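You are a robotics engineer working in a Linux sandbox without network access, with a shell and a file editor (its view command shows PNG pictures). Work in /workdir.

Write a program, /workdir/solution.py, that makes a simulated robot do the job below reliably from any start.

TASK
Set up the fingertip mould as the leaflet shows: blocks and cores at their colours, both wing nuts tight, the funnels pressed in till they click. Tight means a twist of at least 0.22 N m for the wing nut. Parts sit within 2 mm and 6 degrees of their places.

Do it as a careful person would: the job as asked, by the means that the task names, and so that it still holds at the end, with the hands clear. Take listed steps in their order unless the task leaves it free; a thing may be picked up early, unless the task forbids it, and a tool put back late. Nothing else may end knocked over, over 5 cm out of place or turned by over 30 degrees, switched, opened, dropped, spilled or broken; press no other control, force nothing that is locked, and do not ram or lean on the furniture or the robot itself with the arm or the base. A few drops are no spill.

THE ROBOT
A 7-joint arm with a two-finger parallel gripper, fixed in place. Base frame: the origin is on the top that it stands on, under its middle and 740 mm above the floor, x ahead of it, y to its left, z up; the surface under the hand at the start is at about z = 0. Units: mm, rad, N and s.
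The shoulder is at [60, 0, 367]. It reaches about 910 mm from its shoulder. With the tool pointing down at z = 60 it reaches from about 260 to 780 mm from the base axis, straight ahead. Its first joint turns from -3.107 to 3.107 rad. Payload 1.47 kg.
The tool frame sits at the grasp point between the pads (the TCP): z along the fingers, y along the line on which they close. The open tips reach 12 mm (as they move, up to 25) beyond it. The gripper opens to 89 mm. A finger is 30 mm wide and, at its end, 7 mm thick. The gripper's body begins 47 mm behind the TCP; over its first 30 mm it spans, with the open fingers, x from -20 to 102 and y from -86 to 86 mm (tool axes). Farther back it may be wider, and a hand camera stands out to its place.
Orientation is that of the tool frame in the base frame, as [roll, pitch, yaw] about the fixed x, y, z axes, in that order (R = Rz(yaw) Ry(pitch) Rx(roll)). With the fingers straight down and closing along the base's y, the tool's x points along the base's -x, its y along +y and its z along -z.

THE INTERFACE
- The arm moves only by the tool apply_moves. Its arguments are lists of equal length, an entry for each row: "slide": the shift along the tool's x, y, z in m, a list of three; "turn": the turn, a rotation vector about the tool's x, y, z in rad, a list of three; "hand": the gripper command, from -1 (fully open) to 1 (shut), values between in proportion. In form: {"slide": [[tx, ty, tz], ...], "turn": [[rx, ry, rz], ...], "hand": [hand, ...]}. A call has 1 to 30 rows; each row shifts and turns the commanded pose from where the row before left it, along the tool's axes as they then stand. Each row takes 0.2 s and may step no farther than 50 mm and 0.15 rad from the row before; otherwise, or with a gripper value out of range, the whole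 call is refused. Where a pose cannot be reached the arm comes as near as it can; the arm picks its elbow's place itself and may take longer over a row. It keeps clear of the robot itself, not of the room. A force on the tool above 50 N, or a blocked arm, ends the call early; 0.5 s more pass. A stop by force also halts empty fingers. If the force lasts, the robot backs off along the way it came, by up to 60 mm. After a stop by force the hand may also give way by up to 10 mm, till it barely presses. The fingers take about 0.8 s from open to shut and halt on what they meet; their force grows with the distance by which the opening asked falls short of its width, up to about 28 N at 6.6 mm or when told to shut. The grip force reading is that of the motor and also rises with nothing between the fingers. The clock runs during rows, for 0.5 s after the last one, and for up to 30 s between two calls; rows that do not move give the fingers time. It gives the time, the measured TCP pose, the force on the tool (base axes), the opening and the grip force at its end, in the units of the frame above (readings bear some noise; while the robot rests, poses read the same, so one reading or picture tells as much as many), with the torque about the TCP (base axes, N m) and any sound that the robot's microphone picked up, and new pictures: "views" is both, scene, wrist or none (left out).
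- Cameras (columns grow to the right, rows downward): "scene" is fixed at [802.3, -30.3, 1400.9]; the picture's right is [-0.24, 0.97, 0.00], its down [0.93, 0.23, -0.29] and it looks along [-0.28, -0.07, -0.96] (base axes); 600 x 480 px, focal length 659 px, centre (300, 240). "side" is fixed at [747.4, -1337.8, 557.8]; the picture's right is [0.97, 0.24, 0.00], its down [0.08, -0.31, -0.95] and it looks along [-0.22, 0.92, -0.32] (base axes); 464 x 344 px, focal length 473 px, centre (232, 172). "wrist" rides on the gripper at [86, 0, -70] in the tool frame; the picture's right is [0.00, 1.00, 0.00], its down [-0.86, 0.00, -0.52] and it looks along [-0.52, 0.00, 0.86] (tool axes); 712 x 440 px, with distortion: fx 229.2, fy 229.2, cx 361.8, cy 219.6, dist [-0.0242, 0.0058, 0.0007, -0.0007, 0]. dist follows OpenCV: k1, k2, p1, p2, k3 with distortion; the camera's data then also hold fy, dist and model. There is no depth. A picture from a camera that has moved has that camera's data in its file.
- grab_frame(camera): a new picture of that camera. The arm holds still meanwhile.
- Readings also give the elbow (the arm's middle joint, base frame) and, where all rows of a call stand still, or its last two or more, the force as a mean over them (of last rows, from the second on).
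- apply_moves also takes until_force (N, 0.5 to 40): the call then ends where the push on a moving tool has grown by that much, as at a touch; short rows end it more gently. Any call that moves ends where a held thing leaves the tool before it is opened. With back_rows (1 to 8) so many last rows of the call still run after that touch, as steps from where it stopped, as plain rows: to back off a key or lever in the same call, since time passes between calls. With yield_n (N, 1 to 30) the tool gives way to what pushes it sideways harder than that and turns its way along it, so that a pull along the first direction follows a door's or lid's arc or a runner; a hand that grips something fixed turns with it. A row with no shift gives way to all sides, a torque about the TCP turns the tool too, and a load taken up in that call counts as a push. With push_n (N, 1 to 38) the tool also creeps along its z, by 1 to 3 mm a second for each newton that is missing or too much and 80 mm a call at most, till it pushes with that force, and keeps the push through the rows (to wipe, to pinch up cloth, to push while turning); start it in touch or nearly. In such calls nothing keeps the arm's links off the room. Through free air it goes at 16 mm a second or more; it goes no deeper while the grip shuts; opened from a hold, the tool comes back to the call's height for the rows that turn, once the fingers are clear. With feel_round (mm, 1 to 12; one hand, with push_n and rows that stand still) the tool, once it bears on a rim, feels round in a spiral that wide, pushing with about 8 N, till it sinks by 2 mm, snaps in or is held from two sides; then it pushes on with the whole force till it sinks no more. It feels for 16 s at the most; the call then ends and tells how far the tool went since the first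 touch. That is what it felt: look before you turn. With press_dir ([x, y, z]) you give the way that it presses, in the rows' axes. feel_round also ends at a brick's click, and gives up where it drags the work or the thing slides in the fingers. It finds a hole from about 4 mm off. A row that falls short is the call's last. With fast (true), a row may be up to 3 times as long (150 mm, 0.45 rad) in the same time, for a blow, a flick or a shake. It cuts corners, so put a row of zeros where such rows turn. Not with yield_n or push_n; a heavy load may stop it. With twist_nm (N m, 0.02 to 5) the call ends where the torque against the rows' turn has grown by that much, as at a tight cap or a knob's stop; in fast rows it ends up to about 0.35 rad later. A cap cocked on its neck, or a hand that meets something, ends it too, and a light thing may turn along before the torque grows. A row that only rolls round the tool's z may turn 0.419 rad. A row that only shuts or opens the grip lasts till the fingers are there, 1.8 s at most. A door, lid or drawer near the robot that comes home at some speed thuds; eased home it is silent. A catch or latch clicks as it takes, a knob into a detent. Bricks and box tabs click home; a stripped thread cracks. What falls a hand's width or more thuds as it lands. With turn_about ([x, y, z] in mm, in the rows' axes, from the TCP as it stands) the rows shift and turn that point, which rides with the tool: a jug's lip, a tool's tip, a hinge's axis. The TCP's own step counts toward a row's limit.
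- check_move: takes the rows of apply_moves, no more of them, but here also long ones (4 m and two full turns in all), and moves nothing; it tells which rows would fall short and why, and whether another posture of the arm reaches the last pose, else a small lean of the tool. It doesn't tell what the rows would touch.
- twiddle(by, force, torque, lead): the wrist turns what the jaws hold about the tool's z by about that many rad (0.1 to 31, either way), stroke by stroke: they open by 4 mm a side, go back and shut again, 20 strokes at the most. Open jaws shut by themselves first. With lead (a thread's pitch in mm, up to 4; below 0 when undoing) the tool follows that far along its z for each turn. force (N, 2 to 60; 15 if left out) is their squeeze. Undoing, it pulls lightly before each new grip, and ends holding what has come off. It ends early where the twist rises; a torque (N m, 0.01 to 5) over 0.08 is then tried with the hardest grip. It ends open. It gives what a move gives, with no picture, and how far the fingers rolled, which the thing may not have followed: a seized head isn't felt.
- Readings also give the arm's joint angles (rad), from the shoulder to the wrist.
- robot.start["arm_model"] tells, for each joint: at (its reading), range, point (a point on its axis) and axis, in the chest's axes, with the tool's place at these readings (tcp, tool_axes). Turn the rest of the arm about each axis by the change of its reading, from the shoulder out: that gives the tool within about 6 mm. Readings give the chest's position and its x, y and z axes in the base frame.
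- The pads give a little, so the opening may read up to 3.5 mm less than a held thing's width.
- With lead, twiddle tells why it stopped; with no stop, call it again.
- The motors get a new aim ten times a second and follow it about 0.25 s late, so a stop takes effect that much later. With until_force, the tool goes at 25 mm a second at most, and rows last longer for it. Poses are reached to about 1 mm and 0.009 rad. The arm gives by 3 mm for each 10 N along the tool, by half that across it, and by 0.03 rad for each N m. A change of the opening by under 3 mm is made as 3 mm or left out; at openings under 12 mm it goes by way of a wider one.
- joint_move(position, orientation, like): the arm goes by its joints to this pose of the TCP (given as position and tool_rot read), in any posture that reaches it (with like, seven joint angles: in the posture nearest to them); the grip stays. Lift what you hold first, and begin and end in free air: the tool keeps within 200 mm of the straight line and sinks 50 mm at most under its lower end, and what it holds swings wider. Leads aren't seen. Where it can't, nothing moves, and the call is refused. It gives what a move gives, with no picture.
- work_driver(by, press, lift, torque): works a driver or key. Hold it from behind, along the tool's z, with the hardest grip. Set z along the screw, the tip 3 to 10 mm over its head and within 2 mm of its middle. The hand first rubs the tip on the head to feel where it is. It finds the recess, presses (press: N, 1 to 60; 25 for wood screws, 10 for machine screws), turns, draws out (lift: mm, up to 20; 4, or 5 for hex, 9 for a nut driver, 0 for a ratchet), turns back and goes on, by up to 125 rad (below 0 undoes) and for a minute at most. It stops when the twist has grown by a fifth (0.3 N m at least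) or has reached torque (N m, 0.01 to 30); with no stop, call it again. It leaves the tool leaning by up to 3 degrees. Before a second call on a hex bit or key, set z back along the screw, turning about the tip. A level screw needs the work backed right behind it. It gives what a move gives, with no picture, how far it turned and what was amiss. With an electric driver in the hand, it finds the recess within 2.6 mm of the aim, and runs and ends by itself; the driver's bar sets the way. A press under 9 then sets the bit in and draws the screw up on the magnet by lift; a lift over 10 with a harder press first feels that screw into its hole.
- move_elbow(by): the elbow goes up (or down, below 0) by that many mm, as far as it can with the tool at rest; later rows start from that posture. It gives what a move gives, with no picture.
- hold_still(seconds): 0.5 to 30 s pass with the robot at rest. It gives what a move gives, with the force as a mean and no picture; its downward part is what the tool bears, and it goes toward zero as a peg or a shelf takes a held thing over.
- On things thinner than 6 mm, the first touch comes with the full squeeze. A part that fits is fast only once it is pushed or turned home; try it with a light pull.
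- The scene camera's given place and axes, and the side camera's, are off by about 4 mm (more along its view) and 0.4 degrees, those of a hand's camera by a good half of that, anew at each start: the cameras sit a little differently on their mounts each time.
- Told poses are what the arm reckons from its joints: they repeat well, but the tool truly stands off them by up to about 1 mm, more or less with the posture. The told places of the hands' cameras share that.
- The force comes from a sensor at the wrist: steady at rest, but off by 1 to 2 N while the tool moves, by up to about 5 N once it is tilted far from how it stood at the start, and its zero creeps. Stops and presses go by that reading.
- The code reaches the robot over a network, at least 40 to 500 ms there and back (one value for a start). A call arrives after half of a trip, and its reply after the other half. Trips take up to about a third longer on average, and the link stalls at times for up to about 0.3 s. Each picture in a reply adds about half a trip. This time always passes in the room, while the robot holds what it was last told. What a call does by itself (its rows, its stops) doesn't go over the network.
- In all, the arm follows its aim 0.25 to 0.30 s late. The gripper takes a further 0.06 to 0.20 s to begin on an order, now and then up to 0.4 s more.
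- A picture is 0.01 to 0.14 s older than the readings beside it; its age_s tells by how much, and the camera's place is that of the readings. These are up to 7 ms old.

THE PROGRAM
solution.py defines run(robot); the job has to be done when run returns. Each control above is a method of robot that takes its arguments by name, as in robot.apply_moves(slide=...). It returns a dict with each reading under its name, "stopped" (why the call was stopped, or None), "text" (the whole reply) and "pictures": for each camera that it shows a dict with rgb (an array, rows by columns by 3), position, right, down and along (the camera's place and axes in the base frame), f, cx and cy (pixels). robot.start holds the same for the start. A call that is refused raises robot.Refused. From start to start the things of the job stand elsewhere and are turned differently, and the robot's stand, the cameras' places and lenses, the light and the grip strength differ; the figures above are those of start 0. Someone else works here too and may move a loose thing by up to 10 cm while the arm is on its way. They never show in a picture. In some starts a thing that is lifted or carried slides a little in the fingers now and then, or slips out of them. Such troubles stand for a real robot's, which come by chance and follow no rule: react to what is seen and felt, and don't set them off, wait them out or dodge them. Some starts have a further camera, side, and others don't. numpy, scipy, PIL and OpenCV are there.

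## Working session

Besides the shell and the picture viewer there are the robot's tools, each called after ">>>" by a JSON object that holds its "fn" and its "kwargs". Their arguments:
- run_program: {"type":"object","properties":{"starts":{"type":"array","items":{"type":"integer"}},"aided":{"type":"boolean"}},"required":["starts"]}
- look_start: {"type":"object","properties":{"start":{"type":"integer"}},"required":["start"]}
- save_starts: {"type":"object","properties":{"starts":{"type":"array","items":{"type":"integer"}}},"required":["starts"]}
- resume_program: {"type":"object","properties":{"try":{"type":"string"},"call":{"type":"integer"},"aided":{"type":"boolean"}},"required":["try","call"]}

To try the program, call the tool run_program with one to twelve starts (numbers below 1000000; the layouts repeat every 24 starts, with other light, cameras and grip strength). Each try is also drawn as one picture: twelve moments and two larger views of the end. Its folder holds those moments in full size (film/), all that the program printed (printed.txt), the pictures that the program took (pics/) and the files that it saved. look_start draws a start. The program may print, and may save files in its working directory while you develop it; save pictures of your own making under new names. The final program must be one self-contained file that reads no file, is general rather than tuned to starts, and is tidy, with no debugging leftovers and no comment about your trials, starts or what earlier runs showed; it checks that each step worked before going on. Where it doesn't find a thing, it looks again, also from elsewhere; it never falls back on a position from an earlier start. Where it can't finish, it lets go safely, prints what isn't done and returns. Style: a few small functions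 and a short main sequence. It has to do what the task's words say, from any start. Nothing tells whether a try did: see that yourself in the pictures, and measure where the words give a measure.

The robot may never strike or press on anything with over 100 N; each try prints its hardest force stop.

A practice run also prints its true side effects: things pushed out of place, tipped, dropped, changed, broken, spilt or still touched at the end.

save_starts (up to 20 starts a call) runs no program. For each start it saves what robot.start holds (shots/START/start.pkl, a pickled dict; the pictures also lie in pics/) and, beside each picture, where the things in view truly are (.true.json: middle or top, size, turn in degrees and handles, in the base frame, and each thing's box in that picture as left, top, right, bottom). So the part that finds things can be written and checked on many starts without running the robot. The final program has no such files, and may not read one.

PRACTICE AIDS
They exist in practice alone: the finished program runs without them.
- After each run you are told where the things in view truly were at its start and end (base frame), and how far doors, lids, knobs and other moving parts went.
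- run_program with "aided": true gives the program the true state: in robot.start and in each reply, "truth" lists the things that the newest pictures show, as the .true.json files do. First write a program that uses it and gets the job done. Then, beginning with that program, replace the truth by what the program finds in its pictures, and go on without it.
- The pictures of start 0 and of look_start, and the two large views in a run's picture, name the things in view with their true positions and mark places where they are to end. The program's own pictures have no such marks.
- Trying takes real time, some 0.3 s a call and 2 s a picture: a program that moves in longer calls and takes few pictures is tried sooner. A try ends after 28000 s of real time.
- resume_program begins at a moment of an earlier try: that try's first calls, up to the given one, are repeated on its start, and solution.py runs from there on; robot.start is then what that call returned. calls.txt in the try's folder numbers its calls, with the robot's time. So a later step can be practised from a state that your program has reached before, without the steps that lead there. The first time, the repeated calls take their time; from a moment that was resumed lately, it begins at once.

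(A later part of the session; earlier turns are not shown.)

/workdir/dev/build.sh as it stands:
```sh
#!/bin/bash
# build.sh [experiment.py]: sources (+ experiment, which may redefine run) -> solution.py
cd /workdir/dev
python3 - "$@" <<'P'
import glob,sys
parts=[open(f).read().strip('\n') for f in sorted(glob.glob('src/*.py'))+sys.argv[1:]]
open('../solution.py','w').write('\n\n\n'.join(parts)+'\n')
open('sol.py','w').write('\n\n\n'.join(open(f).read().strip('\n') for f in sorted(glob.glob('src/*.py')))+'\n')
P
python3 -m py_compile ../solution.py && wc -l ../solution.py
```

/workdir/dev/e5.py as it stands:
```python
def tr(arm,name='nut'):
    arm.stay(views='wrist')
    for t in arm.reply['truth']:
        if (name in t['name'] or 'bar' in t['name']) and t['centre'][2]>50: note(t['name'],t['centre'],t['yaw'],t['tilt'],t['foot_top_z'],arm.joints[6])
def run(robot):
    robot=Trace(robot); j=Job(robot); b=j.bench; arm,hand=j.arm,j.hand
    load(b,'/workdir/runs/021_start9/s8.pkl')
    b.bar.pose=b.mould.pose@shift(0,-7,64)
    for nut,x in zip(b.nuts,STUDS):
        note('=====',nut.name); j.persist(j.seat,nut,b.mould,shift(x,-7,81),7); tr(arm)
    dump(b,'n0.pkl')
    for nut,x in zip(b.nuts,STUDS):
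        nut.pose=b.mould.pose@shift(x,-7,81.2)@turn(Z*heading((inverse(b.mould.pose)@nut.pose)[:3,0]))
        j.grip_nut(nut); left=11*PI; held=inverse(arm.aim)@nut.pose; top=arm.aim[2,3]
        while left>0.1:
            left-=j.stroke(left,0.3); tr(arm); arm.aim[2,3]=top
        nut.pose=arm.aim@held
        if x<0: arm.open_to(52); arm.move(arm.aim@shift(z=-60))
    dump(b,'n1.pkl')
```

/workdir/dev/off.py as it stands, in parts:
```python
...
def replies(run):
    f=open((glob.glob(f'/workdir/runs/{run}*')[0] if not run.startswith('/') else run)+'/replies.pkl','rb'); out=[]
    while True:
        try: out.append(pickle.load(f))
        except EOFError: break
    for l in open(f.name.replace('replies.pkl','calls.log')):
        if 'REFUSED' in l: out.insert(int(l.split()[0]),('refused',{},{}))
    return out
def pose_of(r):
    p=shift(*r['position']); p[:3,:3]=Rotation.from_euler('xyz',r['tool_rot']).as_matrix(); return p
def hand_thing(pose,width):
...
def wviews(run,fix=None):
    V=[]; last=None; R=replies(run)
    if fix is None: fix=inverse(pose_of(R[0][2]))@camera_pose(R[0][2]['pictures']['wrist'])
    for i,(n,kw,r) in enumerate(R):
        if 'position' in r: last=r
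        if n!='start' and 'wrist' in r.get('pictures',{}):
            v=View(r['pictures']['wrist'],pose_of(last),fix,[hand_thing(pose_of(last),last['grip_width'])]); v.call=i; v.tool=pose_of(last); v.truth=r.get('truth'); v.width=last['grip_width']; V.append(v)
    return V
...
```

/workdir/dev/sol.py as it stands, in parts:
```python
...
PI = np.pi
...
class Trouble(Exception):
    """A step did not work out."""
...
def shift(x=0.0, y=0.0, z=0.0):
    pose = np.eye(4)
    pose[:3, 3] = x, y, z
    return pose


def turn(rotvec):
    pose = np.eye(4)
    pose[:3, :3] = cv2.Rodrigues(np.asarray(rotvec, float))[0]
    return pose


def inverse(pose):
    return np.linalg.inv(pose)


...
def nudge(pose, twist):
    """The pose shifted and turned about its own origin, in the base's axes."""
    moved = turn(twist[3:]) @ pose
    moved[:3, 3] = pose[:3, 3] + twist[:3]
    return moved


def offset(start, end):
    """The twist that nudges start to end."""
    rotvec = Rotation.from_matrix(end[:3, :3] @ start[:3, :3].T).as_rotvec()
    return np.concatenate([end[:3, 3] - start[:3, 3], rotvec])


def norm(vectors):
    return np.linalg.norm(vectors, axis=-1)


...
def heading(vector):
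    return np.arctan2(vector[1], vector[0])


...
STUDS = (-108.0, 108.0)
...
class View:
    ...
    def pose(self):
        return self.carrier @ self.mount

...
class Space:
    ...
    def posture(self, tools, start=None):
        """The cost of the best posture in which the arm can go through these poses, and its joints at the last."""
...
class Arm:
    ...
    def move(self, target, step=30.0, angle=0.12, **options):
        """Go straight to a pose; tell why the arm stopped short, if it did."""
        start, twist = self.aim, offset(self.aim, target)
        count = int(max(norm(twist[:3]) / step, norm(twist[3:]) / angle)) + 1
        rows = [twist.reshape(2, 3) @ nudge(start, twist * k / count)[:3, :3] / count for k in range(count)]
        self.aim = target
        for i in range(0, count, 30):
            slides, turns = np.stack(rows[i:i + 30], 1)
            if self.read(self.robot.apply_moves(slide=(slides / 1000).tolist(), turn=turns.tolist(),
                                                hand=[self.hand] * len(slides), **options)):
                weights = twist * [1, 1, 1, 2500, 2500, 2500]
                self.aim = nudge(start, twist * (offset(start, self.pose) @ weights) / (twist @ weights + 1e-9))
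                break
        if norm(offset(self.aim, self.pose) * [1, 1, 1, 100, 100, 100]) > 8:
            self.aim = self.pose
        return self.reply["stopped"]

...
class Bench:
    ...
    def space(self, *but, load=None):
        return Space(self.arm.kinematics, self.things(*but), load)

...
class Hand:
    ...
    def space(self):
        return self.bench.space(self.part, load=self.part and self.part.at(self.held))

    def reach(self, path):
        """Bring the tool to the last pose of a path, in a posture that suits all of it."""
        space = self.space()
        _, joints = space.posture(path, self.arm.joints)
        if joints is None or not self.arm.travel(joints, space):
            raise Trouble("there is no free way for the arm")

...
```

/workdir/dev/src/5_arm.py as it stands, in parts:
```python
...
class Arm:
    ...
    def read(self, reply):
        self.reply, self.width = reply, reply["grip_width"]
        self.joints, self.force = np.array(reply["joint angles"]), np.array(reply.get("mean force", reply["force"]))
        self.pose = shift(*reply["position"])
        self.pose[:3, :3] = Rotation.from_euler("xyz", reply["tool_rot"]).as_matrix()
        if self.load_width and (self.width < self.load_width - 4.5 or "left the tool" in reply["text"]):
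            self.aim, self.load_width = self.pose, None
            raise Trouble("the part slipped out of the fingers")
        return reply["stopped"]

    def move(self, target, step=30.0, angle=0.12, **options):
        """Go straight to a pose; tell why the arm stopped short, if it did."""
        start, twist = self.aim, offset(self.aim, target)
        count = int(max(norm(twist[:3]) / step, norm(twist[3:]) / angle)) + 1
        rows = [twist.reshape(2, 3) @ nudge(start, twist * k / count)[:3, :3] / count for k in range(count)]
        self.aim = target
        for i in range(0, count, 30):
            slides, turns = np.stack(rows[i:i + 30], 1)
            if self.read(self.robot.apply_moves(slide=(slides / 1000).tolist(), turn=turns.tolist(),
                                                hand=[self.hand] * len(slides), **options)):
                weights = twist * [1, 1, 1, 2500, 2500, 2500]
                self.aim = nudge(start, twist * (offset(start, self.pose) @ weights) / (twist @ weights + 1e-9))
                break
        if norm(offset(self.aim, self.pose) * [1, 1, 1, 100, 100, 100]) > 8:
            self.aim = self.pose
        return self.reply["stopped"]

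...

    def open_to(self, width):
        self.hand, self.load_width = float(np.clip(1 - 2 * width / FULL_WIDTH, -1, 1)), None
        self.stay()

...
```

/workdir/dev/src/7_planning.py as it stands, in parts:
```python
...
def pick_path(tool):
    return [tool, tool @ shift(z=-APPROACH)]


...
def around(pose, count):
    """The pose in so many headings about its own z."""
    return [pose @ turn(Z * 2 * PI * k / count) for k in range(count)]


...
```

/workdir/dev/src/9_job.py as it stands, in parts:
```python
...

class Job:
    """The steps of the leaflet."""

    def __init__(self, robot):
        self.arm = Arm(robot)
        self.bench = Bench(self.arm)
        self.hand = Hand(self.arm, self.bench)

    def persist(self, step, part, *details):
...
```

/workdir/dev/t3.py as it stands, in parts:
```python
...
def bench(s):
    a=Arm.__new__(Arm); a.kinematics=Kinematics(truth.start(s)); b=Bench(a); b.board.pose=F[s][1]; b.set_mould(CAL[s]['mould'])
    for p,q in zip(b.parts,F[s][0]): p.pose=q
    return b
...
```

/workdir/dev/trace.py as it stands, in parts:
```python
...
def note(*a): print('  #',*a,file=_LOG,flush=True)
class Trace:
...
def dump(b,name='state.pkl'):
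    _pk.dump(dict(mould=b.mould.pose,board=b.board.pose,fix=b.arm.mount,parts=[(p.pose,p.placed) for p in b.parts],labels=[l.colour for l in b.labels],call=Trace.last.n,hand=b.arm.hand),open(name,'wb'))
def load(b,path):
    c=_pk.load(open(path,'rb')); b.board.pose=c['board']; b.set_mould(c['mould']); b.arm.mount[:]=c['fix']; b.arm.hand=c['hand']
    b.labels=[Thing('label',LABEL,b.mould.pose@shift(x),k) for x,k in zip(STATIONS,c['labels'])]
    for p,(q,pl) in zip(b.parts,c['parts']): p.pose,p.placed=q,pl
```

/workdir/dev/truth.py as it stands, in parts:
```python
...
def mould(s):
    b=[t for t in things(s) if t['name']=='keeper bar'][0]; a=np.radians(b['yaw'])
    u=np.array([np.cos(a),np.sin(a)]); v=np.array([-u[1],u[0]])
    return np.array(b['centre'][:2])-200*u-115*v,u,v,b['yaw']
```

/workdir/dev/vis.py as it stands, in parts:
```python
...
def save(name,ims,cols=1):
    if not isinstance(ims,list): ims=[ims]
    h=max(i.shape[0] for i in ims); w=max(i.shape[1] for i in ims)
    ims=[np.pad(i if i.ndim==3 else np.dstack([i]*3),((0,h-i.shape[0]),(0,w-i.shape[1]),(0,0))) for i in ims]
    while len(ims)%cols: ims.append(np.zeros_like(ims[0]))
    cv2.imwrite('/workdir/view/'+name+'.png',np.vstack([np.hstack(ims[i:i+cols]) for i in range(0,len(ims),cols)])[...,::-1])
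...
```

>>> {"fn": "resume_program", "kwargs": {"try": "021_start9", "call": 243, "aided": true}}

```text
start 9: the program ran to its end; ended at 940 s after 249 calls; force stops 6, the hardest at 91 N; side effects: none; picture: runs/025_start9/film.png
truly, at the start (base frame, mm): cavity block middle [191.0, 327.0, 18.0], turned -118.0 degrees; finger core middle [288.0, 269.0, 21.0], turned -107.0 degrees; cavity block middle [266.0, 388.0, 18.0], turned -95.0 degrees; finger core middle [386.0, 439.0, 21.0], turned -110.0 degrees; cavity block middle [171.0, 159.0, 18.0], turned -52.0 degrees; finger core middle [355.0, 352.0, 21.0], turned 105.0 degrees; core plate middle [425.0, 280.0, 16.0], turned -90.0 degrees; keeper bar middle [425.0, -120.0, 17.0], turned -90.0 degrees; wing nut middle [216.0, -133.0, 9.0], turned -46.0 degrees; wing nut middle [277.0, -342.0, 9.0], turned -11.0 degrees; pouring funnel middle [314.0, -73.0, 11.0], turned 90.0 degrees; pouring funnel middle [396.0, -193.0, 11.0], turned -8.0 degrees; pouring funnel middle [296.0, -285.0, 12.0], turned -80.0 degrees; leaflet middle [575.0, 110.0, 133.0], turned -93.0 degrees
truly, at the end (base frame, mm): cavity block middle [310.0, 140.0, 26.0], turned 90.0 degrees; finger core middle [298.0, 139.0, 43.0], turned -89.0 degrees; cavity block middle [310.0, 80.0, 26.0], turned 90.0 degrees; finger core middle [300.0, 80.0, 43.0], turned -88.0 degrees; cavity block middle [310.0, 20.0, 26.0], turned -89.0 degrees; finger core middle [301.0, 20.0, 43.0], turned 91.0 degrees; core plate middle [307.0, 80.0, 48.0], turned -89.0 degrees; keeper bar middle [303.0, 81.0, 69.0], turned -90.0 degrees; wing nut middle [303.0, 188.0, 86.0], turned 169.0 degrees; wing nut middle [303.0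, -28.0, 86.0], turned -56.0 degrees; pouring funnel middle [314.0, -73.0, 11.0], turned 90.0 degrees; pouring funnel middle [396.0, -193.0, 11.0], turned -8.0 degrees; pouring funnel middle [296.0, -285.0, 12.0], turned -80.0 degrees; leaflet middle [575.0, 110.0, 133.0], turned -93.0 degrees
```

```bash
cd /workdir/runs; cat 025_start9/printed.txt; grep -v "joint  ->\|n=1 d=.0,0,0\|n=8 d=.0.0,0.0,0.0" 025_start9/calls.log | cut -c1-190 | head -90
```

```text
  # ===== wing nut
  # locate wing nut (array([ 215.9 , -132.61,    8.3 ]), 90)
  # plan wing nut 12 None 0.2s
  # plan wing nut 576 cost 6.8 w39.2 open55.2 rel49.2 lean -8,58 tcp[ 0.   19.55 13.02] 2.1s
  # fit wing nut 0.74 [-0.14  0.35 -0.14] [-0.03  0.11 -0.5 ]
10 apply n=1 d=[-0.1,0.4,20.0] h=-0.24 t=[0.0,0.0,0.01] -> [210.4,-136.9,67.8] [-0.5,0.4,0.1] [-0.06,-0.05,-0.01] 55.1 
11 apply until_force=6 n=6 d=[-0.0,-0.0,40.0] h=-0.24 -> [214.2,-133.9,28.0] [-0.4,0.4,0.0] [-0.06,-0.03,-0.01] 55.1 
  # fit wing nut 0.82 [-0.06  0.1   0.21] [-0.07 -0.29  0.03]
  # fit wing nut 0.78 [-0.38  0.09  0.55] [-0.21 -0.73  0.06]
14 apply until_force=20 n=5 d=[-5.9,0.0,-44.6] h=1.0 -> [214.2,-133.8,72.5] [-0.7,0.2,-0.2] [-0.03,-0.09,-0.01] 39.4 
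  # fit wing nut 0.84 [-0.    0.03  0.03] [ 0.  0. -0.]
  # fit wing nut 0.87 [-1.03  0.03  1.08] [ 0.11 -0.07 -0.03]
22 apply until_force=8.0 n=4 d=[-16.0,0.0,10.2] h=1.0 -> [217.2,399.9,34.3] [-0.4,0.0,-0.4] [0.02,-0.03,0.01] 39.4 
23 apply until_force=4.0 n=6 d=[-7.2,0.0,4.6] h=1.0 -> [216.7,400.1,27.5] [-0.7,-0.3,-0.3] [0.04,-0.05,-0.04] 39.4 ["stopped in row 6: the force on the tool changed by as much as was asked; 
25 apply n=5 d=[-0.0,0.0,-60.0] h=-0.11 -> [267.0,399.9,59.5] [-0.6,-0.2,0.1] [0.03,-0.09,-0.03] 49.3 
  # locate wing nut (array([206.26, 399.72,  10.9 ]), 0)
  # plan wing nut 12 cost 0.5 w39.2 open55.2 rel49.2 lean 0,0 tcp[ 0.    0.   26.93] 1.0s
  # fit wing nut 0.88 [-0.45 -0.08 -0.06] [ 0.07 -0.18 -0.25]
33 apply n=1 d=[0.5,-0.1,20.0] h=-0.24 -> [206.1,400.1,67.3] [-0.6,0.4,0.3] [-0.05,-0.08,0.01] 55.1 
34 apply until_force=6 n=6 d=[-0.0,0.0,40.0] h=-0.24 -> [205.9,399.6,26.8] [-0.9,0.2,0.3] [-0.02,-0.13,0.0] 55.1 
  # fit wing nut 0.78 [0.12 0.04 0.35] [-0.06  0.42  0.02]
  # fit wing nut 0.74 [-0.14  0.04  0.62] [-0.16  0.48  0.01]
37 apply until_force=20 n=5 d=[-0.0,0.0,-45.0] h=1.0 -> [206.0,399.5,71.8] [-0.2,0.4,-0.2] [-0.06,-0.02,-0.01] 39.1 
  # fit wing nut 0.75 [0.01 0.04 0.02] [-0.   -0.01  0.  ]
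  # fit wing nut 0.79 [ 0.13  0.08 -0.07] [-0.13 -2.11  0.05]
  # fit mould 0.87 [ 0.15  0.13 -0.03] [-0.   -0.01 -0.05]
41 apply n=1 d=[0.2,0.2,8.0] h=1.0 -> [302.6,188.3,122.1] [-0.6,0.2,0.0] [-0.03,-0.08,0.0] 39.1 
42 apply until_force=10.0 n=1 d=[0.0,-0.0,5.0] h=1.0 -> [302.9,188.4,117.4] [-0.4,0.3,-0.2] [-0.04,-0.05,0.01] 39.1 
43 apply until_force=6.0 n=6 d=[0.0,-0.0,8.0] h=1.0 -> [303.1,188.5,109.9] [-0.7,0.2,-0.1] [-0.05,-0.05,0.0] 39.1 
44 apply until_force=12.0 n=1 d=[-0.0,0.0,-0.8] h=1.0 -> [303.0,188.5,110.6] [-0.6,0.5,-0.2] [-0.07,-0.07,0.0] 39.1 
45 apply until_force=8.0 n=4 d=[0.0,-0.0,5.3] h=1.0 -> [303.0,188.3,108.3] [-0.4,0.1,0.1] [-0.04,-0.02,0.0] 39.1 ["stopped in row 3: the force on the tool changed by as much as was asked; th
47 apply n=5 d=[0.0,0.0,-60.0] h=-0.11 -> [301.9,187.7,168.0] [-0.8,0.3,0.1] [-0.06,-0.09,-0.01] 49.3 
  # fit wing nut 0.8 [-0.2   0.65 -0.04] [-0.04 -0.01  0.16]
  # keeper bar [303.0, 80.0, 69.0] -90.0 0 [64.0, 74.0] -0.869
  # wing nut [303.0, 188.0, 92.0] -180.0 0 [81.0, 103.0] -0.869
  # ===== wing nut
  # locate wing nut (array([ 277.37, -341.83,    8.3 ]), 90)
  # fit funnel 0.8 [ 0.08  0.27 -0.06] [ 0.26 -0.2  -0.39]
  # plan wing nut 12 cost 4.8 w39.2 open55.2 rel49.2 lean -30,60 tcp[ 0.   22.26 17.8 ] 0.7s
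  # fit wing nut 0.86 [-0.17  0.19 -0.03] [ 0.01 -0.03 -0.15]
57 apply n=1 d=[-0.1,0.3,20.1] h=-0.24 -> [272.5,-368.6,65.2] [-0.6,0.7,0.2] [-0.14,-0.05,-0.06] 55.1 
58 apply until_force=6 n=5 d=[0.0,-0.0,40.0] h=-0.24 -> [275.4,-348.1,30.3] [-0.4,0.9,-0.3] [-0.13,-0.01,-0.03] 55.1 
  # fit wing nut 0.69 [ 0.29  0.05 -0.05] [-0.   -0.58  0.04]
  # fit wing nut 0.68 [ 1.13  0.06 -0.92] [ 0.01 -0.49  0.16]
61 apply until_force=20 n=5 d=[-22.5,-0.0,-39.0] h=1.0 -> [276.0,-348.6,76.1] [-0.5,0.7,-0.4] [-0.11,-0.02,-0.04] 39.4 
63 joint_move  REFUSED it found no way there; nothing moved [-0.98  0.52  0.42  2.27  0.26  1.35 -2.8 ] from [-1.215, 0.449, 0.054, 2.054, 0.3, 1.101, 0.407]
  # fit wing nut 0.61 [ 0.11 -0.02  0.09] [ 0. -0. -0.]
  # fit wing nut 0.69 [-0.1  -0.08  0.58] [-0.06 -0.1   0.07]
  # fit mould 0.93 [-0.13  0.13 -0.26] [-0.    0.01 -0.02]
68 apply n=1 d=[-7.0,-0.1,4.3] h=1.0 -> [313.4,-47.0,112.9] [-0.4,0.4,-0.6] [-0.02,0.01,-0.03] 39.4 
69 apply until_force=10.0 n=1 d=[-4.3,-0.0,2.5] h=1.0 -> [313.5,-47.0,108.1] [-0.3,0.2,-0.3] [-0.05,0.0,-0.01] 39.4 
70 apply until_force=6.0 n=6 d=[-6.9,-0.0,4.0] h=1.0 -> [313.6,-46.9,99.6] [0.0,-0.1,-0.2] [-0.05,0.0,-0.02] 39.4 
71 apply until_force=12.0 n=1 d=[-0.3,-0.0,0.2] h=1.0 -> [313.6,-46.9,99.7] [0.1,0.3,-0.1] [-0.09,-0.02,0.0] 39.4 
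72 apply until_force=8.0 n=3 d=[-3.6,-0.0,2.1] h=1.0 -> [313.9,-47.2,98.7] [0.0,0.4,0.5] [-0.03,0.02,0.03] 39.4 ["stopped in row 3: the force on the tool changed by as much as was asked; the
74 apply n=4 d=[-0.0,-0.0,-60.0] h=-0.11 -> [339.6,-92.4,128.9] [-0.4,0.2,-0.2] [-0.02,0.01,-0.03] 49.6 
  # fit wing nut 0.87 [ 0.22 -0.1   0.05] [-0.03 -0.01 -0.11]
  # keeper bar [303.0, 80.0, 69.0] -90.0 0 [64.0, 74.0] -2.786
  # wing nut [303.0, 188.0, 92.0] -180.0 0 [81.0, 103.0] -2.786
  # wing nut [303.0, -28.0, 92.0] -150.0 0 [81.0, 103.0] -2.786
80 apply until_force=8 n=7 d=[-0.0,-0.0,60.0] h=-0.17 -> [302.8,188.2,104.3] [-0.6,0.4,0.3] [-0.05,-0.09,0.01] 52.4 
82 apply twist_nm=0.3 n=10 d=[-0.0,0.0,0.6] h=1.0 t=[0.0,-0.0,2.9] -> [302.9,187.8,103.9] [-1.5,-0.5,3.3] [-0.04,-0.07,0.04] 39.1 
  # keeper bar [303.0, 80.0, 69.0] -90.0 0 [64.0, 74.0] 2.002
  # wing nut [303.0, 188.0, 92.0] 14.0 0 [81.0, 103.0] 2.002
  # wing nut [303.0, -28.0, 92.0] -150.0 0 [81.0, 103.0] 2.002
87 apply twist_nm=0.3 n=11 d=[-0.0,0.0,0.6] h=1.0 t=[-0.0,-0.0,3.1] -> [302.9,188.0,102.7] [-1.3,-1.0,3.2] [-0.03,-0.06,0.04] 39.1 
  # keeper bar [303.0, 80.0, 69.0] -90.0 0 [64.0, 74.0] 1.967
  # wing nut [303.0, 188.0, 91.0] -164.0 0 [80.0, 102.0] 1.967
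  # wing nut [303.0, -28.0, 92.0] -150.0 0 [81.0, 103.0] 1.967
92 apply twist_nm=0.3 n=11 d=[-0.0,0.0,0.6] h=1.0 t=[-0.0,0.0,3.1] -> [303.0,187.9,101.5] [-1.7,-0.7,3.1] [-0.03,-0.06,0.04] 39.1 
  # keeper bar [303.0, 80.0, 69.0] -90.0 0 [64.0, 74.0] 1.929
  # wing nut [303.0, 188.0, 90.0] 19.0 0 [80.0, 101.0] 1.929
  # wing nut [303.0, -28.0, 92.0] -150.0 0 [81.0, 103.0] 1.929
97 apply twist_nm=0.3 n=11 d=[-0.0,0.0,0.6] h=1.0 t=[-0.0,0.0,3.1] -> [303.0,188.1,100.1] [-0.4,0.4,0.1] [-0.09,-0.05,0.04] 39.1 
  # keeper bar [303.0, 80.0, 69.0] -90.0 0 [64.0, 74.0] 1.885
  # wing nut [303.0, 188.0, 90.0] -159.0 0 [79.0, 101.0] 1.885
  # wing nut [303.0, -28.0, 92.0] -150.0 0 [81.0, 103.0] 1.885
102 apply twist_nm=0.3 n=11 d=[-0.0,0.0,0.6] h=1.0 t=[-0.0,0.0,3.1] -> [302.8,188.0,99.2] [-0.5,0.2,0.1] [-0.07,-0.06,0.0] 39.1 
  # keeper bar [303.0, 80.0, 69.0] -90.0 0 [64.0, 74.0] 1.845
  # wing nut [303.0, 188.0, 89.0] 23.0 0 [78.0, 100.0] 1.845
  # wing nut [303.0, -28.0, 92.0] -150.0 0 [81.0, 103.0] 1.845
107 apply twist_nm=0.3 n=11 d=[-0.0,0.0,0.6] h=1.0 t=[-0.0,0.0,3.1] -> [303.0,188.1,98.1] [-1.5,-0.3,3.3] [-0.06,-0.04,0.04] 39.1 
  # keeper bar [303.0, 80.0, 69.0] -90.0 0 [64.0, 74.0] 1.812
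  # wing nut [303.0, 188.0, 89.0] -155.0 0 [78.0, 99.0] 1.812
  # wing nut [303.0, -28.0, 92.0] -150.0 0 [81.0, 103.0] 1.812
112 apply twist_nm=0.3 n=11 d=[-0.0,0.0,0.6] h=1.0 t=[-0.0,0.0,3.1] -> [303.2,187.6,97.6] [-0.8,0.6,4.0] [-0.2,0.07,0.04] 39.1 
  # keeper bar [302.0, 80.0, 69.0] -90.0 0 [64.0, 74.0] 1.773
  # wing nut [303.0, 188.0, 88.0] 28.0 0 [77.0, 99.0] 1.773
  # wing nut [303.0, -28.0, 92.0] -150.0 0 [81.0, 103.0] 1.773
117 apply twist_nm=0.3 n=11 d=[-0.0,0.0,0.6] h=1.0 t=[-0.0,-0.0,3.1] -> [303.5,189.0,97.6] [-0.3,2.3,-0.2] [-0.21,-0.12,-0.1] 39.1 ['stopped in row 6: the torque grew by the amount asked; th
  # keeper bar [304.0, 80.0, 70.0] -90.0 3 [63.0, 77.0] -0.087
```

```bash
cd /workdir/runs; grep -n "stopped\|twist_nm" 025_start9/calls.log | cut -c1-250 | tail -32
```

```text
200:133 apply twist_nm=0.3 n=4 d=[0.0,0.0,0.2] h=1.0 t=[-0.0,-0.0,1.03] -> [298.5,200.5,98.3] [11.8,24.5,0.1] [0.38,-0.08,0.32] 16.0 ['stops so far: 1, the hardest at 60 N']
206:136 apply n=8 d=[0.0,0.0,0.0] h=-0.12 t=[0.0,0.0,-3.14] -> [273.1,176.8,95.7] [0.5,1.2,2.9] [-0.08,-0.08,0.05] 54.1 ['stops so far: 2, the hardest at 72 N', 'stopped in row 6: the force on the tool passed its limit at 72 N (the readings are from 
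208:138 apply twist_nm=0.3 n=6 d=[0.0,-0.0,0.3] h=1.0 t=[-0.0,-0.0,1.68] -> [272.4,175.9,94.1] [-0.7,0.4,0.1] [-0.05,-0.08,0.02] 0.0 ['stops so far: 2, the hardest at 72 N']
214:141 apply n=8 d=[0.0,0.0,0.0] h=-0.12 t=[0.0,-0.0,-3.14] -> [272.9,166.8,97.8] [-1.0,-2.1,2.8] [-0.03,-0.12,-0.05] 50.0 ['stops so far: 3, the hardest at 91 N', 'stopped in row 8: the force on the tool passed its limit at 91 N (the readings are f
216:143 apply twist_nm=0.3 n=10 d=[-0.0,-0.0,0.6] h=1.0 t=[0.0,0.0,2.8] -> [272.8,167.2,96.2] [-0.5,0.6,-0.1] [-0.08,-0.07,0.02] 0.0 ['stops so far: 3, the hardest at 91 N']
222:146 apply n=8 d=[0.0,0.0,0.0] h=-0.12 t=[0.0,-0.0,-3.14] -> [272.0,150.4,98.3] [-1.2,0.1,1.3] [0.02,-0.06,0.03] 50.3 ['stops so far: 4, the hardest at 91 N', 'stopped in row 8: the force on the tool passed its limit at 58 N (the readings are from
224:148 apply twist_nm=0.3 n=5 d=[0.0,0.0,0.3] h=1.0 t=[-0.0,0.0,1.35] -> [272.1,150.4,98.0] [-0.5,0.1,0.0] [-0.01,-0.07,0.01] 0.0 ['stops so far: 4, the hardest at 91 N']
235:156 apply twist_nm=0.3 n=3 d=[-0.0,0.0,0.2] h=1.0 t=[-0.0,0.0,0.86] -> [302.7,-27.8,104.6] [-2.0,-0.1,3.5] [-0.03,-0.04,0.05] 39.1 ['stops so far: 4, the hardest at 91 N']
243:161 apply twist_nm=0.3 n=10 d=[-0.0,-0.0,0.6] h=1.0 t=[-0.0,0.0,2.98] -> [303.1,-27.7,102.8] [-0.2,0.3,0.1] [-0.04,-0.04,0.04] 39.1 ['stops so far: 4, the hardest at 91 N']
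251:166 apply twist_nm=0.3 n=11 d=[-0.0,-0.0,0.6] h=1.0 t=[-0.0,0.0,3.1] -> [303.1,-27.1,102.2] [-0.8,4.2,3.3] [-0.01,-0.02,0.05] 39.1 ['stops so far: 4, the hardest at 91 N']
259:171 apply twist_nm=0.3 n=11 d=[-0.0,-0.0,0.6] h=1.0 t=[-0.0,0.0,3.1] -> [303.1,-27.7,101.1] [0.4,0.6,0.8] [-0.02,-0.04,0.02] 39.1 ['stops so far: 4, the hardest at 91 N']
265:174 apply twist_nm=0.3 n=2 d=[-0.0,0.0,0.1] h=1.0 t=[-0.0,0.0,0.35] -> [302.9,-27.8,101.2] [-0.1,0.7,0.5] [-0.03,-0.07,0.0] 39.1 ['stops so far: 4, the hardest at 91 N']
273:179 apply twist_nm=0.3 n=10 d=[-0.0,-0.0,0.6] h=1.0 t=[-0.0,0.0,2.9] -> [303.0,-27.4,100.1] [0.3,0.0,0.3] [-0.03,0.0,0.03] 39.1 ['stops so far: 4, the hardest at 91 N']
281:184 apply twist_nm=0.3 n=11 d=[-0.0,-0.0,0.6] h=1.0 t=[-0.0,0.0,3.1] -> [303.0,-27.6,99.0] [0.0,0.2,0.1] [-0.01,-0.01,0.01] 39.1 ['stops so far: 4, the hardest at 91 N']
289:189 apply twist_nm=0.3 n=11 d=[-0.0,-0.0,0.6] h=1.0 t=[-0.0,0.0,3.1] -> [303.0,-28.1,98.1] [0.0,0.5,0.5] [-0.04,-0.05,0.05] 39.1 ['stops so far: 4, the hardest at 91 N']
295:192 apply twist_nm=0.3 n=2 d=[-0.0,0.0,0.1] h=1.0 t=[0.0,0.0,0.32] -> [302.9,-28.1,98.0] [-0.3,0.8,0.7] [-0.09,-0.03,0.01] 39.1 ['stops so far: 4, the hardest at 91 N']
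303:197 apply twist_nm=0.3 n=10 d=[-0.0,-0.0,0.6] h=1.0 t=[-0.0,0.0,2.96] -> [303.1,-27.2,97.6] [-0.3,3.3,3.6] [-0.02,-0.1,0.04] 39.1 ['stops so far: 4, the hardest at 91 N']
311:202 apply twist_nm=0.3 n=11 d=[-0.0,-0.0,0.6] h=1.0 t=[-0.0,-0.0,3.1] -> [302.8,-28.0,97.7] [0.7,-0.3,-0.5] [0.0,-0.05,-0.02] 39.1 ['stops so far: 4, the hardest at 91 N', 'stopped in row 4: the torque grew by the amount asked; the commanded pose
317:205 apply twist_nm=0.3 n=10 d=[-0.0,-0.0,0.6] h=1.0 t=[-0.0,0.0,2.82] -> [303.1,-27.5,97.2] [0.1,3.3,3.1] [-0.15,-0.33,0.04] 39.1 ['stops so far: 4, the hardest at 91 N']
325:210 apply twist_nm=0.3 n=11 d=[-0.0,-0.0,0.6] h=1.0 t=[-0.0,-0.0,3.1] -> [303.0,-27.3,97.0] [-1.0,3.7,7.2] [-0.11,-0.28,0.05] 39.1 ['stops so far: 4, the hardest at 91 N']
333:215 apply twist_nm=0.3 n=11 d=[-0.0,0.0,0.6] h=1.0 t=[-0.0,0.0,3.1] -> [298.5,-31.3,95.4] [-6.2,-8.3,5.7] [-0.18,0.11,0.51] 29.9 ['stops so far: 4, the hardest at 91 N', 'stopped in row 3: the torque grew by the amount asked; the commanded pose i
339:218 apply twist_nm=0.3 n=10 d=[0.0,-0.0,0.6] h=1.0 t=[-0.0,0.0,2.98] -> [296.6,-35.9,94.8] [-6.2,-16.2,4.8] [-0.4,0.05,0.2] 26.5 ['stops so far: 4, the hardest at 91 N', 'stopped in row 2: the torque grew by the amount asked; the commanded pose i
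345:221 apply twist_nm=0.3 n=10 d=[0.0,-0.0,0.6] h=1.0 t=[-0.0,0.0,2.96] -> [294.4,-40.1,94.3] [-5.1,-14.8,4.8] [-0.42,0.04,0.04] 23.1 ['stops so far: 4, the hardest at 91 N', 'stopped in row 2: the torque grew by the amount asked; the commanded pose
351:224 apply twist_nm=0.3 n=10 d=[-0.0,-0.0,0.6] h=1.0 t=[0.0,-0.0,2.88] -> [287.6,-46.1,92.3] [-10.4,-20.9,3.7] [-0.5,0.13,-0.06] 8.5 ['stops so far: 4, the hardest at 91 N', 'stopped in row 2: the torque grew by the amount asked; the commanded pos
357:227 apply twist_nm=0.3 n=10 d=[0.0,0.0,0.5] h=1.0 t=[-0.0,-0.0,2.75] -> [278.0,-35.3,91.7] [-3.3,7.6,3.6] [0.07,-0.14,0.23] 4.8 ['stops so far: 4, the hardest at 91 N', 'stopped in row 4: the torque grew by the amount asked; the commanded pose is
363:230 apply twist_nm=0.3 n=8 d=[-0.0,0.0,0.4] h=1.0 t=[-0.0,-0.0,2.17] -> [280.6,-37.2,91.5] [-1.7,1.4,-0.7] [-0.1,-0.08,0.02] 0.0 ['stops so far: 4, the hardest at 91 N', 'stopped in row 3: the held thing left the tool; the commanded pose is now t
369:233 apply twist_nm=0.3 n=5 d=[0.0,-0.0,0.3] h=1.0 t=[-0.0,0.0,1.4] -> [280.6,-37.3,90.5] [-0.3,0.8,-0.1] [-0.11,-0.04,0.01] 0.0 ['stops so far: 4, the hardest at 91 N']
375:236 apply n=8 d=[0.0,0.0,0.0] h=-0.12 t=[-0.0,0.0,-3.14] -> [274.1,-50.4,88.5] [-3.9,-5.3,0.9] [-0.06,-0.05,-0.07] 49.6 ['stops so far: 5, the hardest at 91 N', 'stopped in row 3: the force on the tool passed its limit at 73 N (the readings are f
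377:238 apply twist_nm=0.3 n=3 d=[0.0,0.0,0.1] h=1.0 t=[-0.0,0.0,0.64] -> [276.3,-49.8,88.9] [0.2,0.3,0.2] [-0.05,0.01,0.01] 0.0 ['stops so far: 5, the hardest at 91 N']
383:241 apply n=8 d=[0.0,0.0,0.0] h=-0.12 t=[-0.0,-0.0,-3.14] -> [287.1,-64.8,89.4] [-1.1,-1.3,-0.1] [-0.09,-0.03,0.0] 49.6 ['stops so far: 6, the hardest at 91 N', 'stopped in row 4: the force on the tool passed its limit at 64 N (the readings are f
385:243 apply twist_nm=0.3 n=4 d=[0.0,0.0,0.2] h=1.0 t=[0.0,-0.0,0.99] -> [287.5,-64.2,89.7] [-0.2,1.0,0.0] [-0.13,-0.03,0.02] 0.0 ['stops so far: 6, the hardest at 91 N']
393:248 apply twist_nm=0.3 n=10 d=[0.0,0.0,0.5] h=1.0 t=[-0.0,-0.0,2.73] -> [287.4,-64.6,88.5] [-0.5,1.0,0.3] [-0.13,-0.07,0.02] 0.0 ['stops so far: 6, the hardest at 91 N']
```

```bash
cd /workdir/dev; cat src/9_job.py | tail -28; cat e5.py | tail -12; grep -n "^7[5-9] \|^80 " ../runs/025_start9/calls.log | cut -c1-120
```

```text
    def seat(self, part, support, place, depth):
        """Lower a part into its place on a support; depth is how far above that place it begins to engage."""
        arm, hand = self.arm, self.hand
        hand.fetch(part, [Goal(pose, depth + 16) for pose in around(support.pose @ place, 12 if part.kind is NUT_KIND else part.kind.turns)])
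        tool = self.thread(support, depth)
        hand.lower(tool, min(4, arm.pose[2, 3] - tool[2, 3]), force=8.0)
        hand.let_go()
        self.bench.confirm(part, [arm.look()], (1.5, 1.5, 0.5, 0.005, 0.005, 0.02))

    def grip_nut(self, nut):
        """Set the open fingers round a nut on its stud, along its axis."""
        arm, hand = self.arm, self.hand
        arm.open_to(52)
        tools = around(shift(*nut.pose[:2, 3], self.bench.mould.pose[2, 3] + 105) @ turn(Z * (heading(nut.pose[:3, 0]) + PI / 2)) @ turn(Y * PI), 2)
        tool = min(tools, key=lambda tool: hand.space().posture(pick_path(tool), arm.joints)[0])
        hand.reach(pick_path(tool))
        arm.move(tool, step=10, until_force=8)

    def stroke(self, angle, torque, speed=0.3):
        """Turn the nut by up to that angle in one stroke of the wrist; tell how far it went."""
        arm = self.arm
        if arm.joints[6] > 1.7:
            arm.open_to(50)
            arm.move(arm.aim @ turn(-Z * PI), angle=0.4)
        arm.open_to(0)
        start, angle = arm.joints[6], min(angle, 2.0 - arm.joints[6], 3.1)
        arm.move(arm.aim @ shift(z=0.2 * angle) @ turn(Z * angle), angle=speed, twist_nm=torque)
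        return arm.joints[6] - start
    b.bar.pose=b.mould.pose@shift(0,-7,64)
    for nut,x in zip(b.nuts,STUDS):
        note('=====',nut.name); j.persist(j.seat,nut,b.mould,shift(x,-7,81),7); tr(arm)
    dump(b,'n0.pkl')
    for nut,x in zip(b.nuts,STUDS):
        nut.pose=b.mould.pose@shift(x,-7,81.2)@turn(Z*heading((inverse(b.mould.pose)@nut.pose)[:3,0]))
        j.grip_nut(nut); left=11*PI; held=inverse(arm.aim)@nut.pose; top=arm.aim[2,3]
        while left>0.1:
            left-=j.stroke(left,0.3); tr(arm); arm.aim[2,3]=top
        nut.pose=arm.aim@held
        if x<0: arm.open_to(52); arm.move(arm.aim@shift(z=-60))
    dump(b,'n1.pkl')
105:75 apply n=1 d=[0,0,0] h=-0.11 -> [339.5,-92.1,128.9] [-0.3,0.1,-0.4] [0.0,0.03,-0.03] 49.6 ['mean force: [-0.29, 0.
107:76 apply n=1 d=[0,0,0] h=-0.11 -> [339.5,-92.1,128.9] [-0.1,0.2,-0.4] [0.0,0.04,0.01] 49.6 ['mean force: [-0.28, 0.2
111:77 apply n=1 d=[0,0,0] h=-0.17 -> [339.5,-92.1,128.9] [-0.3,0.3,-0.2] [-0.03,0.02,-0.01] 52.4 ['mean force: [-0.24, 
112:78 joint  -> [338.8,-91.5,170.5] [-0.2,0.4,-0.3] [-0.01,0.03,0.0] 52.4 
113:79 joint  -> [302.3,188.4,164.4] [-0.3,0.2,0.0] [-0.02,-0.04,0.0] 52.4 
114:80 apply until_force=8 n=7 d=[-0.0,-0.0,60.0] h=-0.17 -> [302.8,188.2,104.3] [-0.6,0.4,0.3] [-0.05,-0.09,0.01] 52.4 
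```

```bash
cd /workdir/runs; cat 0{21,22,23,24,25}*/calls.log | grep -o "stopped in row [0-9]*:.*" | sed 's/row [0-9]*//; s/at [0-9]* N//' | sort | uniq -c | cut -c1-420
cd ../dev; python3 - <<'P'
from off import *
for run in ('024_start8','025_start9'):
    R=replies(run); prev=None
    for i,(n,kw,r) in enumerate(R):
        if n=='apply_moves' and 'twist_nm' in kw and not r['stopped'] and i<120:
            print(run,i,len(kw['slide']),round(kw['slide'][0][2]*1000,3),R[i-1][2]['position'][2],r['position'][2])
P
```

```text
      3 stopped in : it sank and bears again, or is held from two sides; the commanded pose is now the measured one']
     25 stopped in : the force on the tool changed by as much as was asked; the commanded pose now lies on the row's line, as far along as the tool got"]
      6 stopped in : the force on the tool passed its limit  (the readings are from after the stop); the commanded pose is now the measured one']
      2 stopped in : the held thing left the tool; the commanded pose is now the measured one']
      9 stopped in : the torque grew by the amount asked; the commanded pose is now the measured one']
024_start8 4 23 0.027 108.3 107.7
024_start8 9 23 0.027 108.0 107.1
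024_start8 14 23 0.027 108.2 107.5
024_start8 19 23 0.027 107.9 107.2
024_start8 24 23 0.027 108.4 107.5
024_start8 29 23 0.027 108.4 107.5
024_start8 34 23 0.027 108.3 107.5
024_start8 39 23 0.027 108.3 107.7
024_start8 44 23 0.027 108.2 107.6
025_start9 82 10 0.058 104.5 103.9
025_start9 87 11 0.056 103.5 102.7
025_start9 92 11 0.056 102.1 101.5
025_start9 97 11 0.056 100.6 100.1
025_start9 102 11 0.056 99.7 99.2
025_start9 107 11 0.056 98.9 98.1
025_start9 112 11 0.056 97.8 97.6
```

```bash
cd /workdir/dev
python3 - <<'P'
p='src/5_arm.py'; s=open(p).read()
a=s.index('    def move(self'); b=s.index('    def open_to')
s=s[:a]+'''    def send(self, slides, turns, **options):
        """Run rows, evened out to the steps that the robot keeps; tell why it stopped short, if it did."""
        slides, turns = (np.diff(np.cumsum(rows, 0).round(digits), axis=0, prepend=0) for rows, digits in ((slides, 1), (turns, 3)))
        return self.read(self.robot.apply_moves(slide=(slides / 1000).tolist(), turn=turns.tolist(),
                                                hand=[self.hand] * len(slides), **options))

    def move(self, target, step=30.0, angle=0.12, **options):
        """Go straight to a pose."""
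        start, twist = self.aim, offset(self.aim, target)
        count = int(max(norm(twist[:3]) / step, norm(twist[3:]) / angle)) + 1
        rows = [twist.reshape(2, 3) @ nudge(start, twist * k / count)[:3, :3] / count for k in range(count)]
        self.aim = target
        for i in range(0, count, 30):
            if self.send(*np.stack(rows[i:i + 30], 1), **options):
                weights = twist * [1, 1, 1, 2500, 2500, 2500]
                self.aim = nudge(start, twist * (offset(start, self.pose) @ weights) / (twist @ weights + 1e-9))
                break
        if "now the measured one" in self.reply["text"] or norm(offset(self.aim, self.pose) * [1, 1, 1, 100, 100, 100]) > 8:
            self.aim = self.pose
        return self.reply["stopped"]

    def roll(self, angle, step, torque):
        """Turn the hand about its own axis, but no farther than till it meets that torque."""
        count = int(abs(angle) / step) + 1
        stopped = self.send(np.zeros((count, 3)), [Z * angle / count] * count, twist_nm=torque)
        self.aim = self.pose if stopped else self.aim @ turn(Z * angle)
        return stopped

    def stay(self, rows=1, **options):
        stopped = self.send(np.zeros((rows, 3)), np.zeros((rows, 3)), **options)
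        if stopped:
            self.aim = self.pose
        return stopped

'''+s[b:]
s=s.replace('''        self.reply, self.width = reply, reply["grip_width"]
''','''        self.reply, self.width, self.torque = reply, reply["grip_width"], np.array(reply["wrist_torque"])
''')
open(p,'w').write(s)
p='src/9_job.py'; s=open(p).read()
s=s[:s.index('    def grip_nut')]+'''    def astride(self, nut):
        """The two poses of the tool in which the fingers stand round the wing tips of a nut on its stud."""
        place = shift(*nut.pose[:2, 3], self.bench.mould.pose[2, 3] + NUT_GRIP)
        return around(place @ turn(Z * (heading(nut.pose[:3, 0]) + PI / 2)) @ turn(Y * PI), 2)

    def straddle(self, nut):
        """Set the open fingers round a nut on its stud."""
        arm, hand = self.arm, self.hand
        arm.open_to(NUT_OPENING)
        tool = min(self.astride(nut), key=lambda tool: hand.space().posture(pick_path(tool), arm.joints)[0])
        hand.reach(pick_path(tool))
        if arm.move(tool, step=10, until_force=8):
            raise Trouble("the fingers met something beside the wing nut")

    def stroke(self, nut, angle, step, torque):
        """Take a new grip on the nut and turn it by up to that angle; tell how far it went."""
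        arm = self.arm
        arm.open_to(NUT_OPENING)
        arm.move(min(self.astride(nut), key=lambda tool: norm(offset(arm.aim, tool))))
        if arm.joints[6] > 1.2 and arm.roll(-PI, 0.4, 0.2):
            raise Trouble("the fingers caught on the wing nut")
        arm.open_to(0)
        if not 36 < arm.width < 41:
            raise Trouble("the fingers missed the wings")
        start = heading(arm.pose[:3, 0])
        arm.roll(min(angle, 2.0 - arm.joints[6], 30 * step - 0.01, 4), step, torque)
        turned = (start - heading(arm.pose[:3, 0]) + 1) % (2 * PI) - 1
        nut.pose = nut.pose @ turn(-Z * turned) @ shift(z=-turned * PITCH / (2 * PI))
        return turned
'''
s=s.replace('''class Job:''','''NUT_GRIP, NUT_OPENING, PITCH = 105.0, 51.0, 1.25


class Job:''')
open(p,'w').write(s)
P
cat > e5.py <<'P'
def tr(arm,name='nut'):
    arm.stay(views='wrist')
    note(*[(t['centre'],t['yaw'],t['foot_top_z']) for t in arm.reply['truth'] if (name in t['name'] or 'bar' in t['name']) and t['centre'][2]>50])
def run(robot):
    robot=Trace(robot); j=Job(robot); b=j.bench; arm,hand=j.arm,j.hand
    load(b,'/workdir/runs/025_start9/n0.pkl')
    for nut,x in zip(b.nuts,STUDS):
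        nut.pose=b.mould.pose@shift(x,-7,81.2)@turn(Z*heading((inverse(b.mould.pose)@nut.pose)[:3,0]))
        j.straddle(nut); left=11*PI; tr(arm)
        while left>0.1:
            left-=j.stroke(nut,left,0.3,0.3)
            if arm.reply['stopped']: raise Trouble('stop')
            tr(arm)
        if x<0: arm.open_to(52); arm.move(arm.aim@shift(z=-60))
    dump(b,'n1.pkl')
    for k in range(4):
        j.stroke(nut,PI,0.06,0.1); tr(arm)
        if k and 'grew' in robot.last_text: break
P
python3 - <<'P'
p='/workdir/dev/e5.py'; s=open(p).read()
s=s.replace("""        j.stroke(nut,PI,0.06,0.1); tr(arm)
        if k and 'grew' in robot.last_text: break
""","""        j.stroke(nut,PI,0.06,0.1); st=arm.reply['stopped']; tr(arm)
        if st: break
    dump(b,'n2.pkl')
    for k in range(12):
        if abs(arm.torque[2])>0.3: break
        arm.roll(0.04,0.05,0.5)
    tr(arm)
""")
open(p,'w').write(s)
P
./build.sh trace.py e5.py; sed -n 317,321p ../runs/025_start9/calls.txt
```

```text
1483 ../solution.py
317 646.0 s apply_moves
318 647.0 s apply_moves
319 648.6 s apply_moves
320 650.0 s joint_move
321 652.9 s joint_move
```

>>> {"fn": "resume_program", "kwargs": {"try": "025_start9", "call": 318, "aided": true}}

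```text
start 9: the program crashed; ended at 660 s after 8 calls; force stops 0; side effects: none; picture: runs/026_start9/film.png
truly, at the start (base frame, mm): cavity block middle [191.0, 327.0, 18.0], turned -118.0 degrees; finger core middle [288.0, 269.0, 21.0], turned -107.0 degrees; cavity block middle [266.0, 388.0, 18.0], turned -95.0 degrees; finger core middle [386.0, 439.0, 21.0], turned -110.0 degrees; cavity block middle [171.0, 159.0, 18.0], turned -52.0 degrees; finger core middle [355.0, 352.0, 21.0], turned 105.0 degrees; core plate middle [425.0, 280.0, 16.0], turned -90.0 degrees; keeper bar middle [425.0, -120.0, 17.0], turned -90.0 degrees; wing nut middle [216.0, -133.0, 9.0], turned -46.0 degrees; wing nut middle [277.0, -342.0, 9.0], turned -11.0 degrees; pouring funnel middle [314.0, -73.0, 11.0], turned 90.0 degrees; pouring funnel middle [396.0, -193.0, 11.0], turned -8.0 degrees; pouring funnel middle [296.0, -285.0, 12.0], turned -80.0 degrees; leaflet middle [575.0, 110.0, 133.0], turned -93.0 degrees
truly, at the end (base frame, mm): cavity block middle [310.0, 141.0, 26.0], turned 90.0 degrees; finger core middle [303.0, 139.0, 43.0], turned -90.0 degrees; cavity block middle [310.0, 80.0, 26.0], turned 90.0 degrees; finger core middle [303.0, 79.0, 43.0], turned -90.0 degrees; cavity block middle [310.0, 20.0, 26.0], turned -90.0 degrees; finger core middle [303.0, 19.0, 43.0], turned 91.0 degrees; core plate middle [310.0, 80.0, 48.0], turned -90.0 degrees; keeper bar middle [303.0, 80.0, 69.0], turned -90.0 degrees; wing nut middle [428.0, 146.0, 14.0], turned 178.0 degrees; wing nut middle [303.0, -28.0, 92.0], turned -150.0 degrees; pouring funnel middle [314.0, -73.0, 11.0], turned 90.0 degrees; pouring funnel middle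 [396.0, -193.0, 11.0], turned -8.0 degrees; pouring funnel middle [296.0, -285.0, 12.0], turned -80.0 degrees; leaflet middle [575.0, 110.0, 133.0], turned -93.0 degrees
Traceback (most recent call last):
  File "solution.py", line 1471, in run
    left-=j.stroke(nut,left,0.3,0.3)
          ~~~~~~~~^^^^^^^^^^^^^^^^^^
  File "solution.py", line 1403, in stroke
    raise Trouble("the fingers missed the wings")
<run_path>.Trouble: the fingers missed the wings
```

```bash
cd /workdir/runs; cat 026_start9/printed.txt; grep -c . 026_start9/calls.log; tail -42 026_start9/calls.log | cut -c1-215 
```

```text
Traceback (most recent call last):
  File "solution.py", line 1471, in run
    left-=j.stroke(nut,left,0.3,0.3)
          ~~~~~~~~^^^^^^^^^^^^^^^^^^
  File "solution.py", line 1403, in stroke
    raise Trouble("the fingers missed the wings")
<run_path>.Trouble: the fingers missed the wings
9
1 apply n=1 d=[0.0,0.0,0.0] h=-0.15 -> [339.4,-92.5,128.7] [-0.3,0.2,0.0] [-0.05,0.0,-0.03] 49.6 ['mean force: [-0.1, 0.17, -0.26]']
2 joint  -> [339.4,-92.4,170.4] [-0.1,0.2,-0.2] [-0.01,0.02,0.0] 49.6 
3 joint  -> [302.9,187.9,164.4] [-0.2,0.2,0.0] [-0.04,-0.03,0.0] 49.6 
4 apply until_force=8 n=7 d=[0.0,0.0,60.0] h=-0.15 -> [302.6,188.5,104.5] [-0.3,0.0,0.3] [-0.01,-0.04,0.01] 49.6 
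5 apply n=1 d=[0.0,0.0,0.0] h=-0.15 -> [302.5,188.6,104.6] [-0.4,0.6,0.3] [-0.09,-0.05,0.0] 49.6 ['mean force: [-0.38, 0.37, 0.15]']
  # ([303.0, 80.0, 69.0], -90.0, [64.0, 74.0]) ([304.0, 164.0, 81.0], -171.0, [63.0, 99.0]) ([303.0, -28.0, 92.0], -150.0, [81.0, 103.0])
6 apply n=1 d=[0.0,0.0,0.0] h=-0.15 -> [302.5,188.6,104.6] [-0.2,0.5,0.0] [-0.07,-0.02,0.0] 49.6 ['mean force: [-0.4, 0.38, 0.16]']
7 apply n=1 d=[0.0,0.0,0.0] h=-0.15 -> [302.5,188.6,104.6] [-0.4,0.3,0.2] [-0.05,-0.05,0.0] 49.6 ['mean force: [-0.39, 0.41, 0.16]']
8 apply n=1 d=[0.0,0.0,0.0] h=1.0 -> [302.9,188.7,104.7] [1.3,0.2,-0.2] [0.11,-0.05,0.05] 7.5 ['mean force: [0.24, 0.32, 0.43]']
```

```bash
cd /workdir/dev; python3 - <<'P'
from off import *
R=replies('026_start9')
for i,(n,kw,r) in enumerate(R):
    print(i,n,r['clock'],[(t['centre'],t['yaw'],t['tilt']) for t in r.get('truth',[]) if 'nut' in t['name']], list(r['pictures']))
R2=replies('025_start9')
for i in (47,48,49,75,76,83):
    r=R2[i][2]; print(i,r['clock'],[(t['centre'],t['yaw'],t['tilt']) for t in r.get('truth',[]) if 'nut' in t['name']])
vis.save('a',[R[0][2]['pictures']['wrist']['rgb'],R[5][2]['pictures']['wrist']['rgb']],2)
P
tail -12 ../runs/026_start9/calls.txt
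```

```text
0 start 646.8 [([304.0, 164.0, 81.0], -171.0, 109), ([303.0, -28.0, 92.0], -150.0, 0)] ['wrist']
1 apply_moves 647.8 [([304.0, 164.0, 81.0], -171.0, 109), ([303.0, -28.0, 92.0], -150.0, 0)] []
2 joint_move 649.2 [([304.0, 164.0, 81.0], -171.0, 109), ([303.0, -28.0, 92.0], -150.0, 0)] []
3 joint_move 652.1 [([304.0, 164.0, 81.0], -171.0, 109), ([303.0, -28.0, 92.0], -150.0, 0)] []
4 apply_moves 655.2 [([304.0, 164.0, 81.0], -171.0, 109), ([303.0, -28.0, 92.0], -150.0, 0)] []
5 apply_moves 656.1 [([304.0, 164.0, 81.0], -171.0, 109), ([303.0, -28.0, 92.0], -150.0, 0)] ['wrist']
6 apply_moves 657.1 [([304.0, 164.0, 81.0], -171.0, 109), ([303.0, -28.0, 92.0], -150.0, 0)] []
7 apply_moves 658.1 [([304.0, 164.0, 81.0], -171.0, 109), ([303.0, -28.0, 92.0], -150.0, 0)] []
8 apply_moves 659.6 [([412.0, 131.0, 15.0], -159.0, 68), ([303.0, -28.0, 92.0], -150.0, 0)] []
47 601.1 [([303.0, 188.0, 92.0], -180.0, 0), ([277.0, -342.0, 9.0], -11.0, 90)]
48 602.0 [([303.0, 188.0, 92.0], -180.0, 0), ([277.0, -342.0, 9.0], -11.0, 90)]
49 603.0 [([303.0, 188.0, 92.0], -180.0, 0), ([277.0, -342.0, 9.0], -11.0, 90)]
75 646.0 [([303.0, 188.0, 92.0], -180.0, 0), ([303.0, -28.0, 92.0], -150.0, 0)]
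76 647.0 [([303.0, 188.0, 92.0], -180.0, 0), ([303.0, -28.0, 92.0], -150.0, 0)]
83 661.8 [([303.0, 188.0, 92.0], 14.0, 0), ([303.0, -28.0, 92.0], -150.0, 0)]
315 643.3 s apply_moves
316 644.9 s apply_moves
317 645.8 s apply_moves
318 646.8 s apply_moves
319 647.8 s apply_moves
320 649.2 s joint_move
321 652.1 s joint_move
322 655.2 s apply_moves
323 656.1 s apply_moves
324 657.1 s apply_moves
325 658.1 s apply_moves
326 659.6 s apply_moves
```

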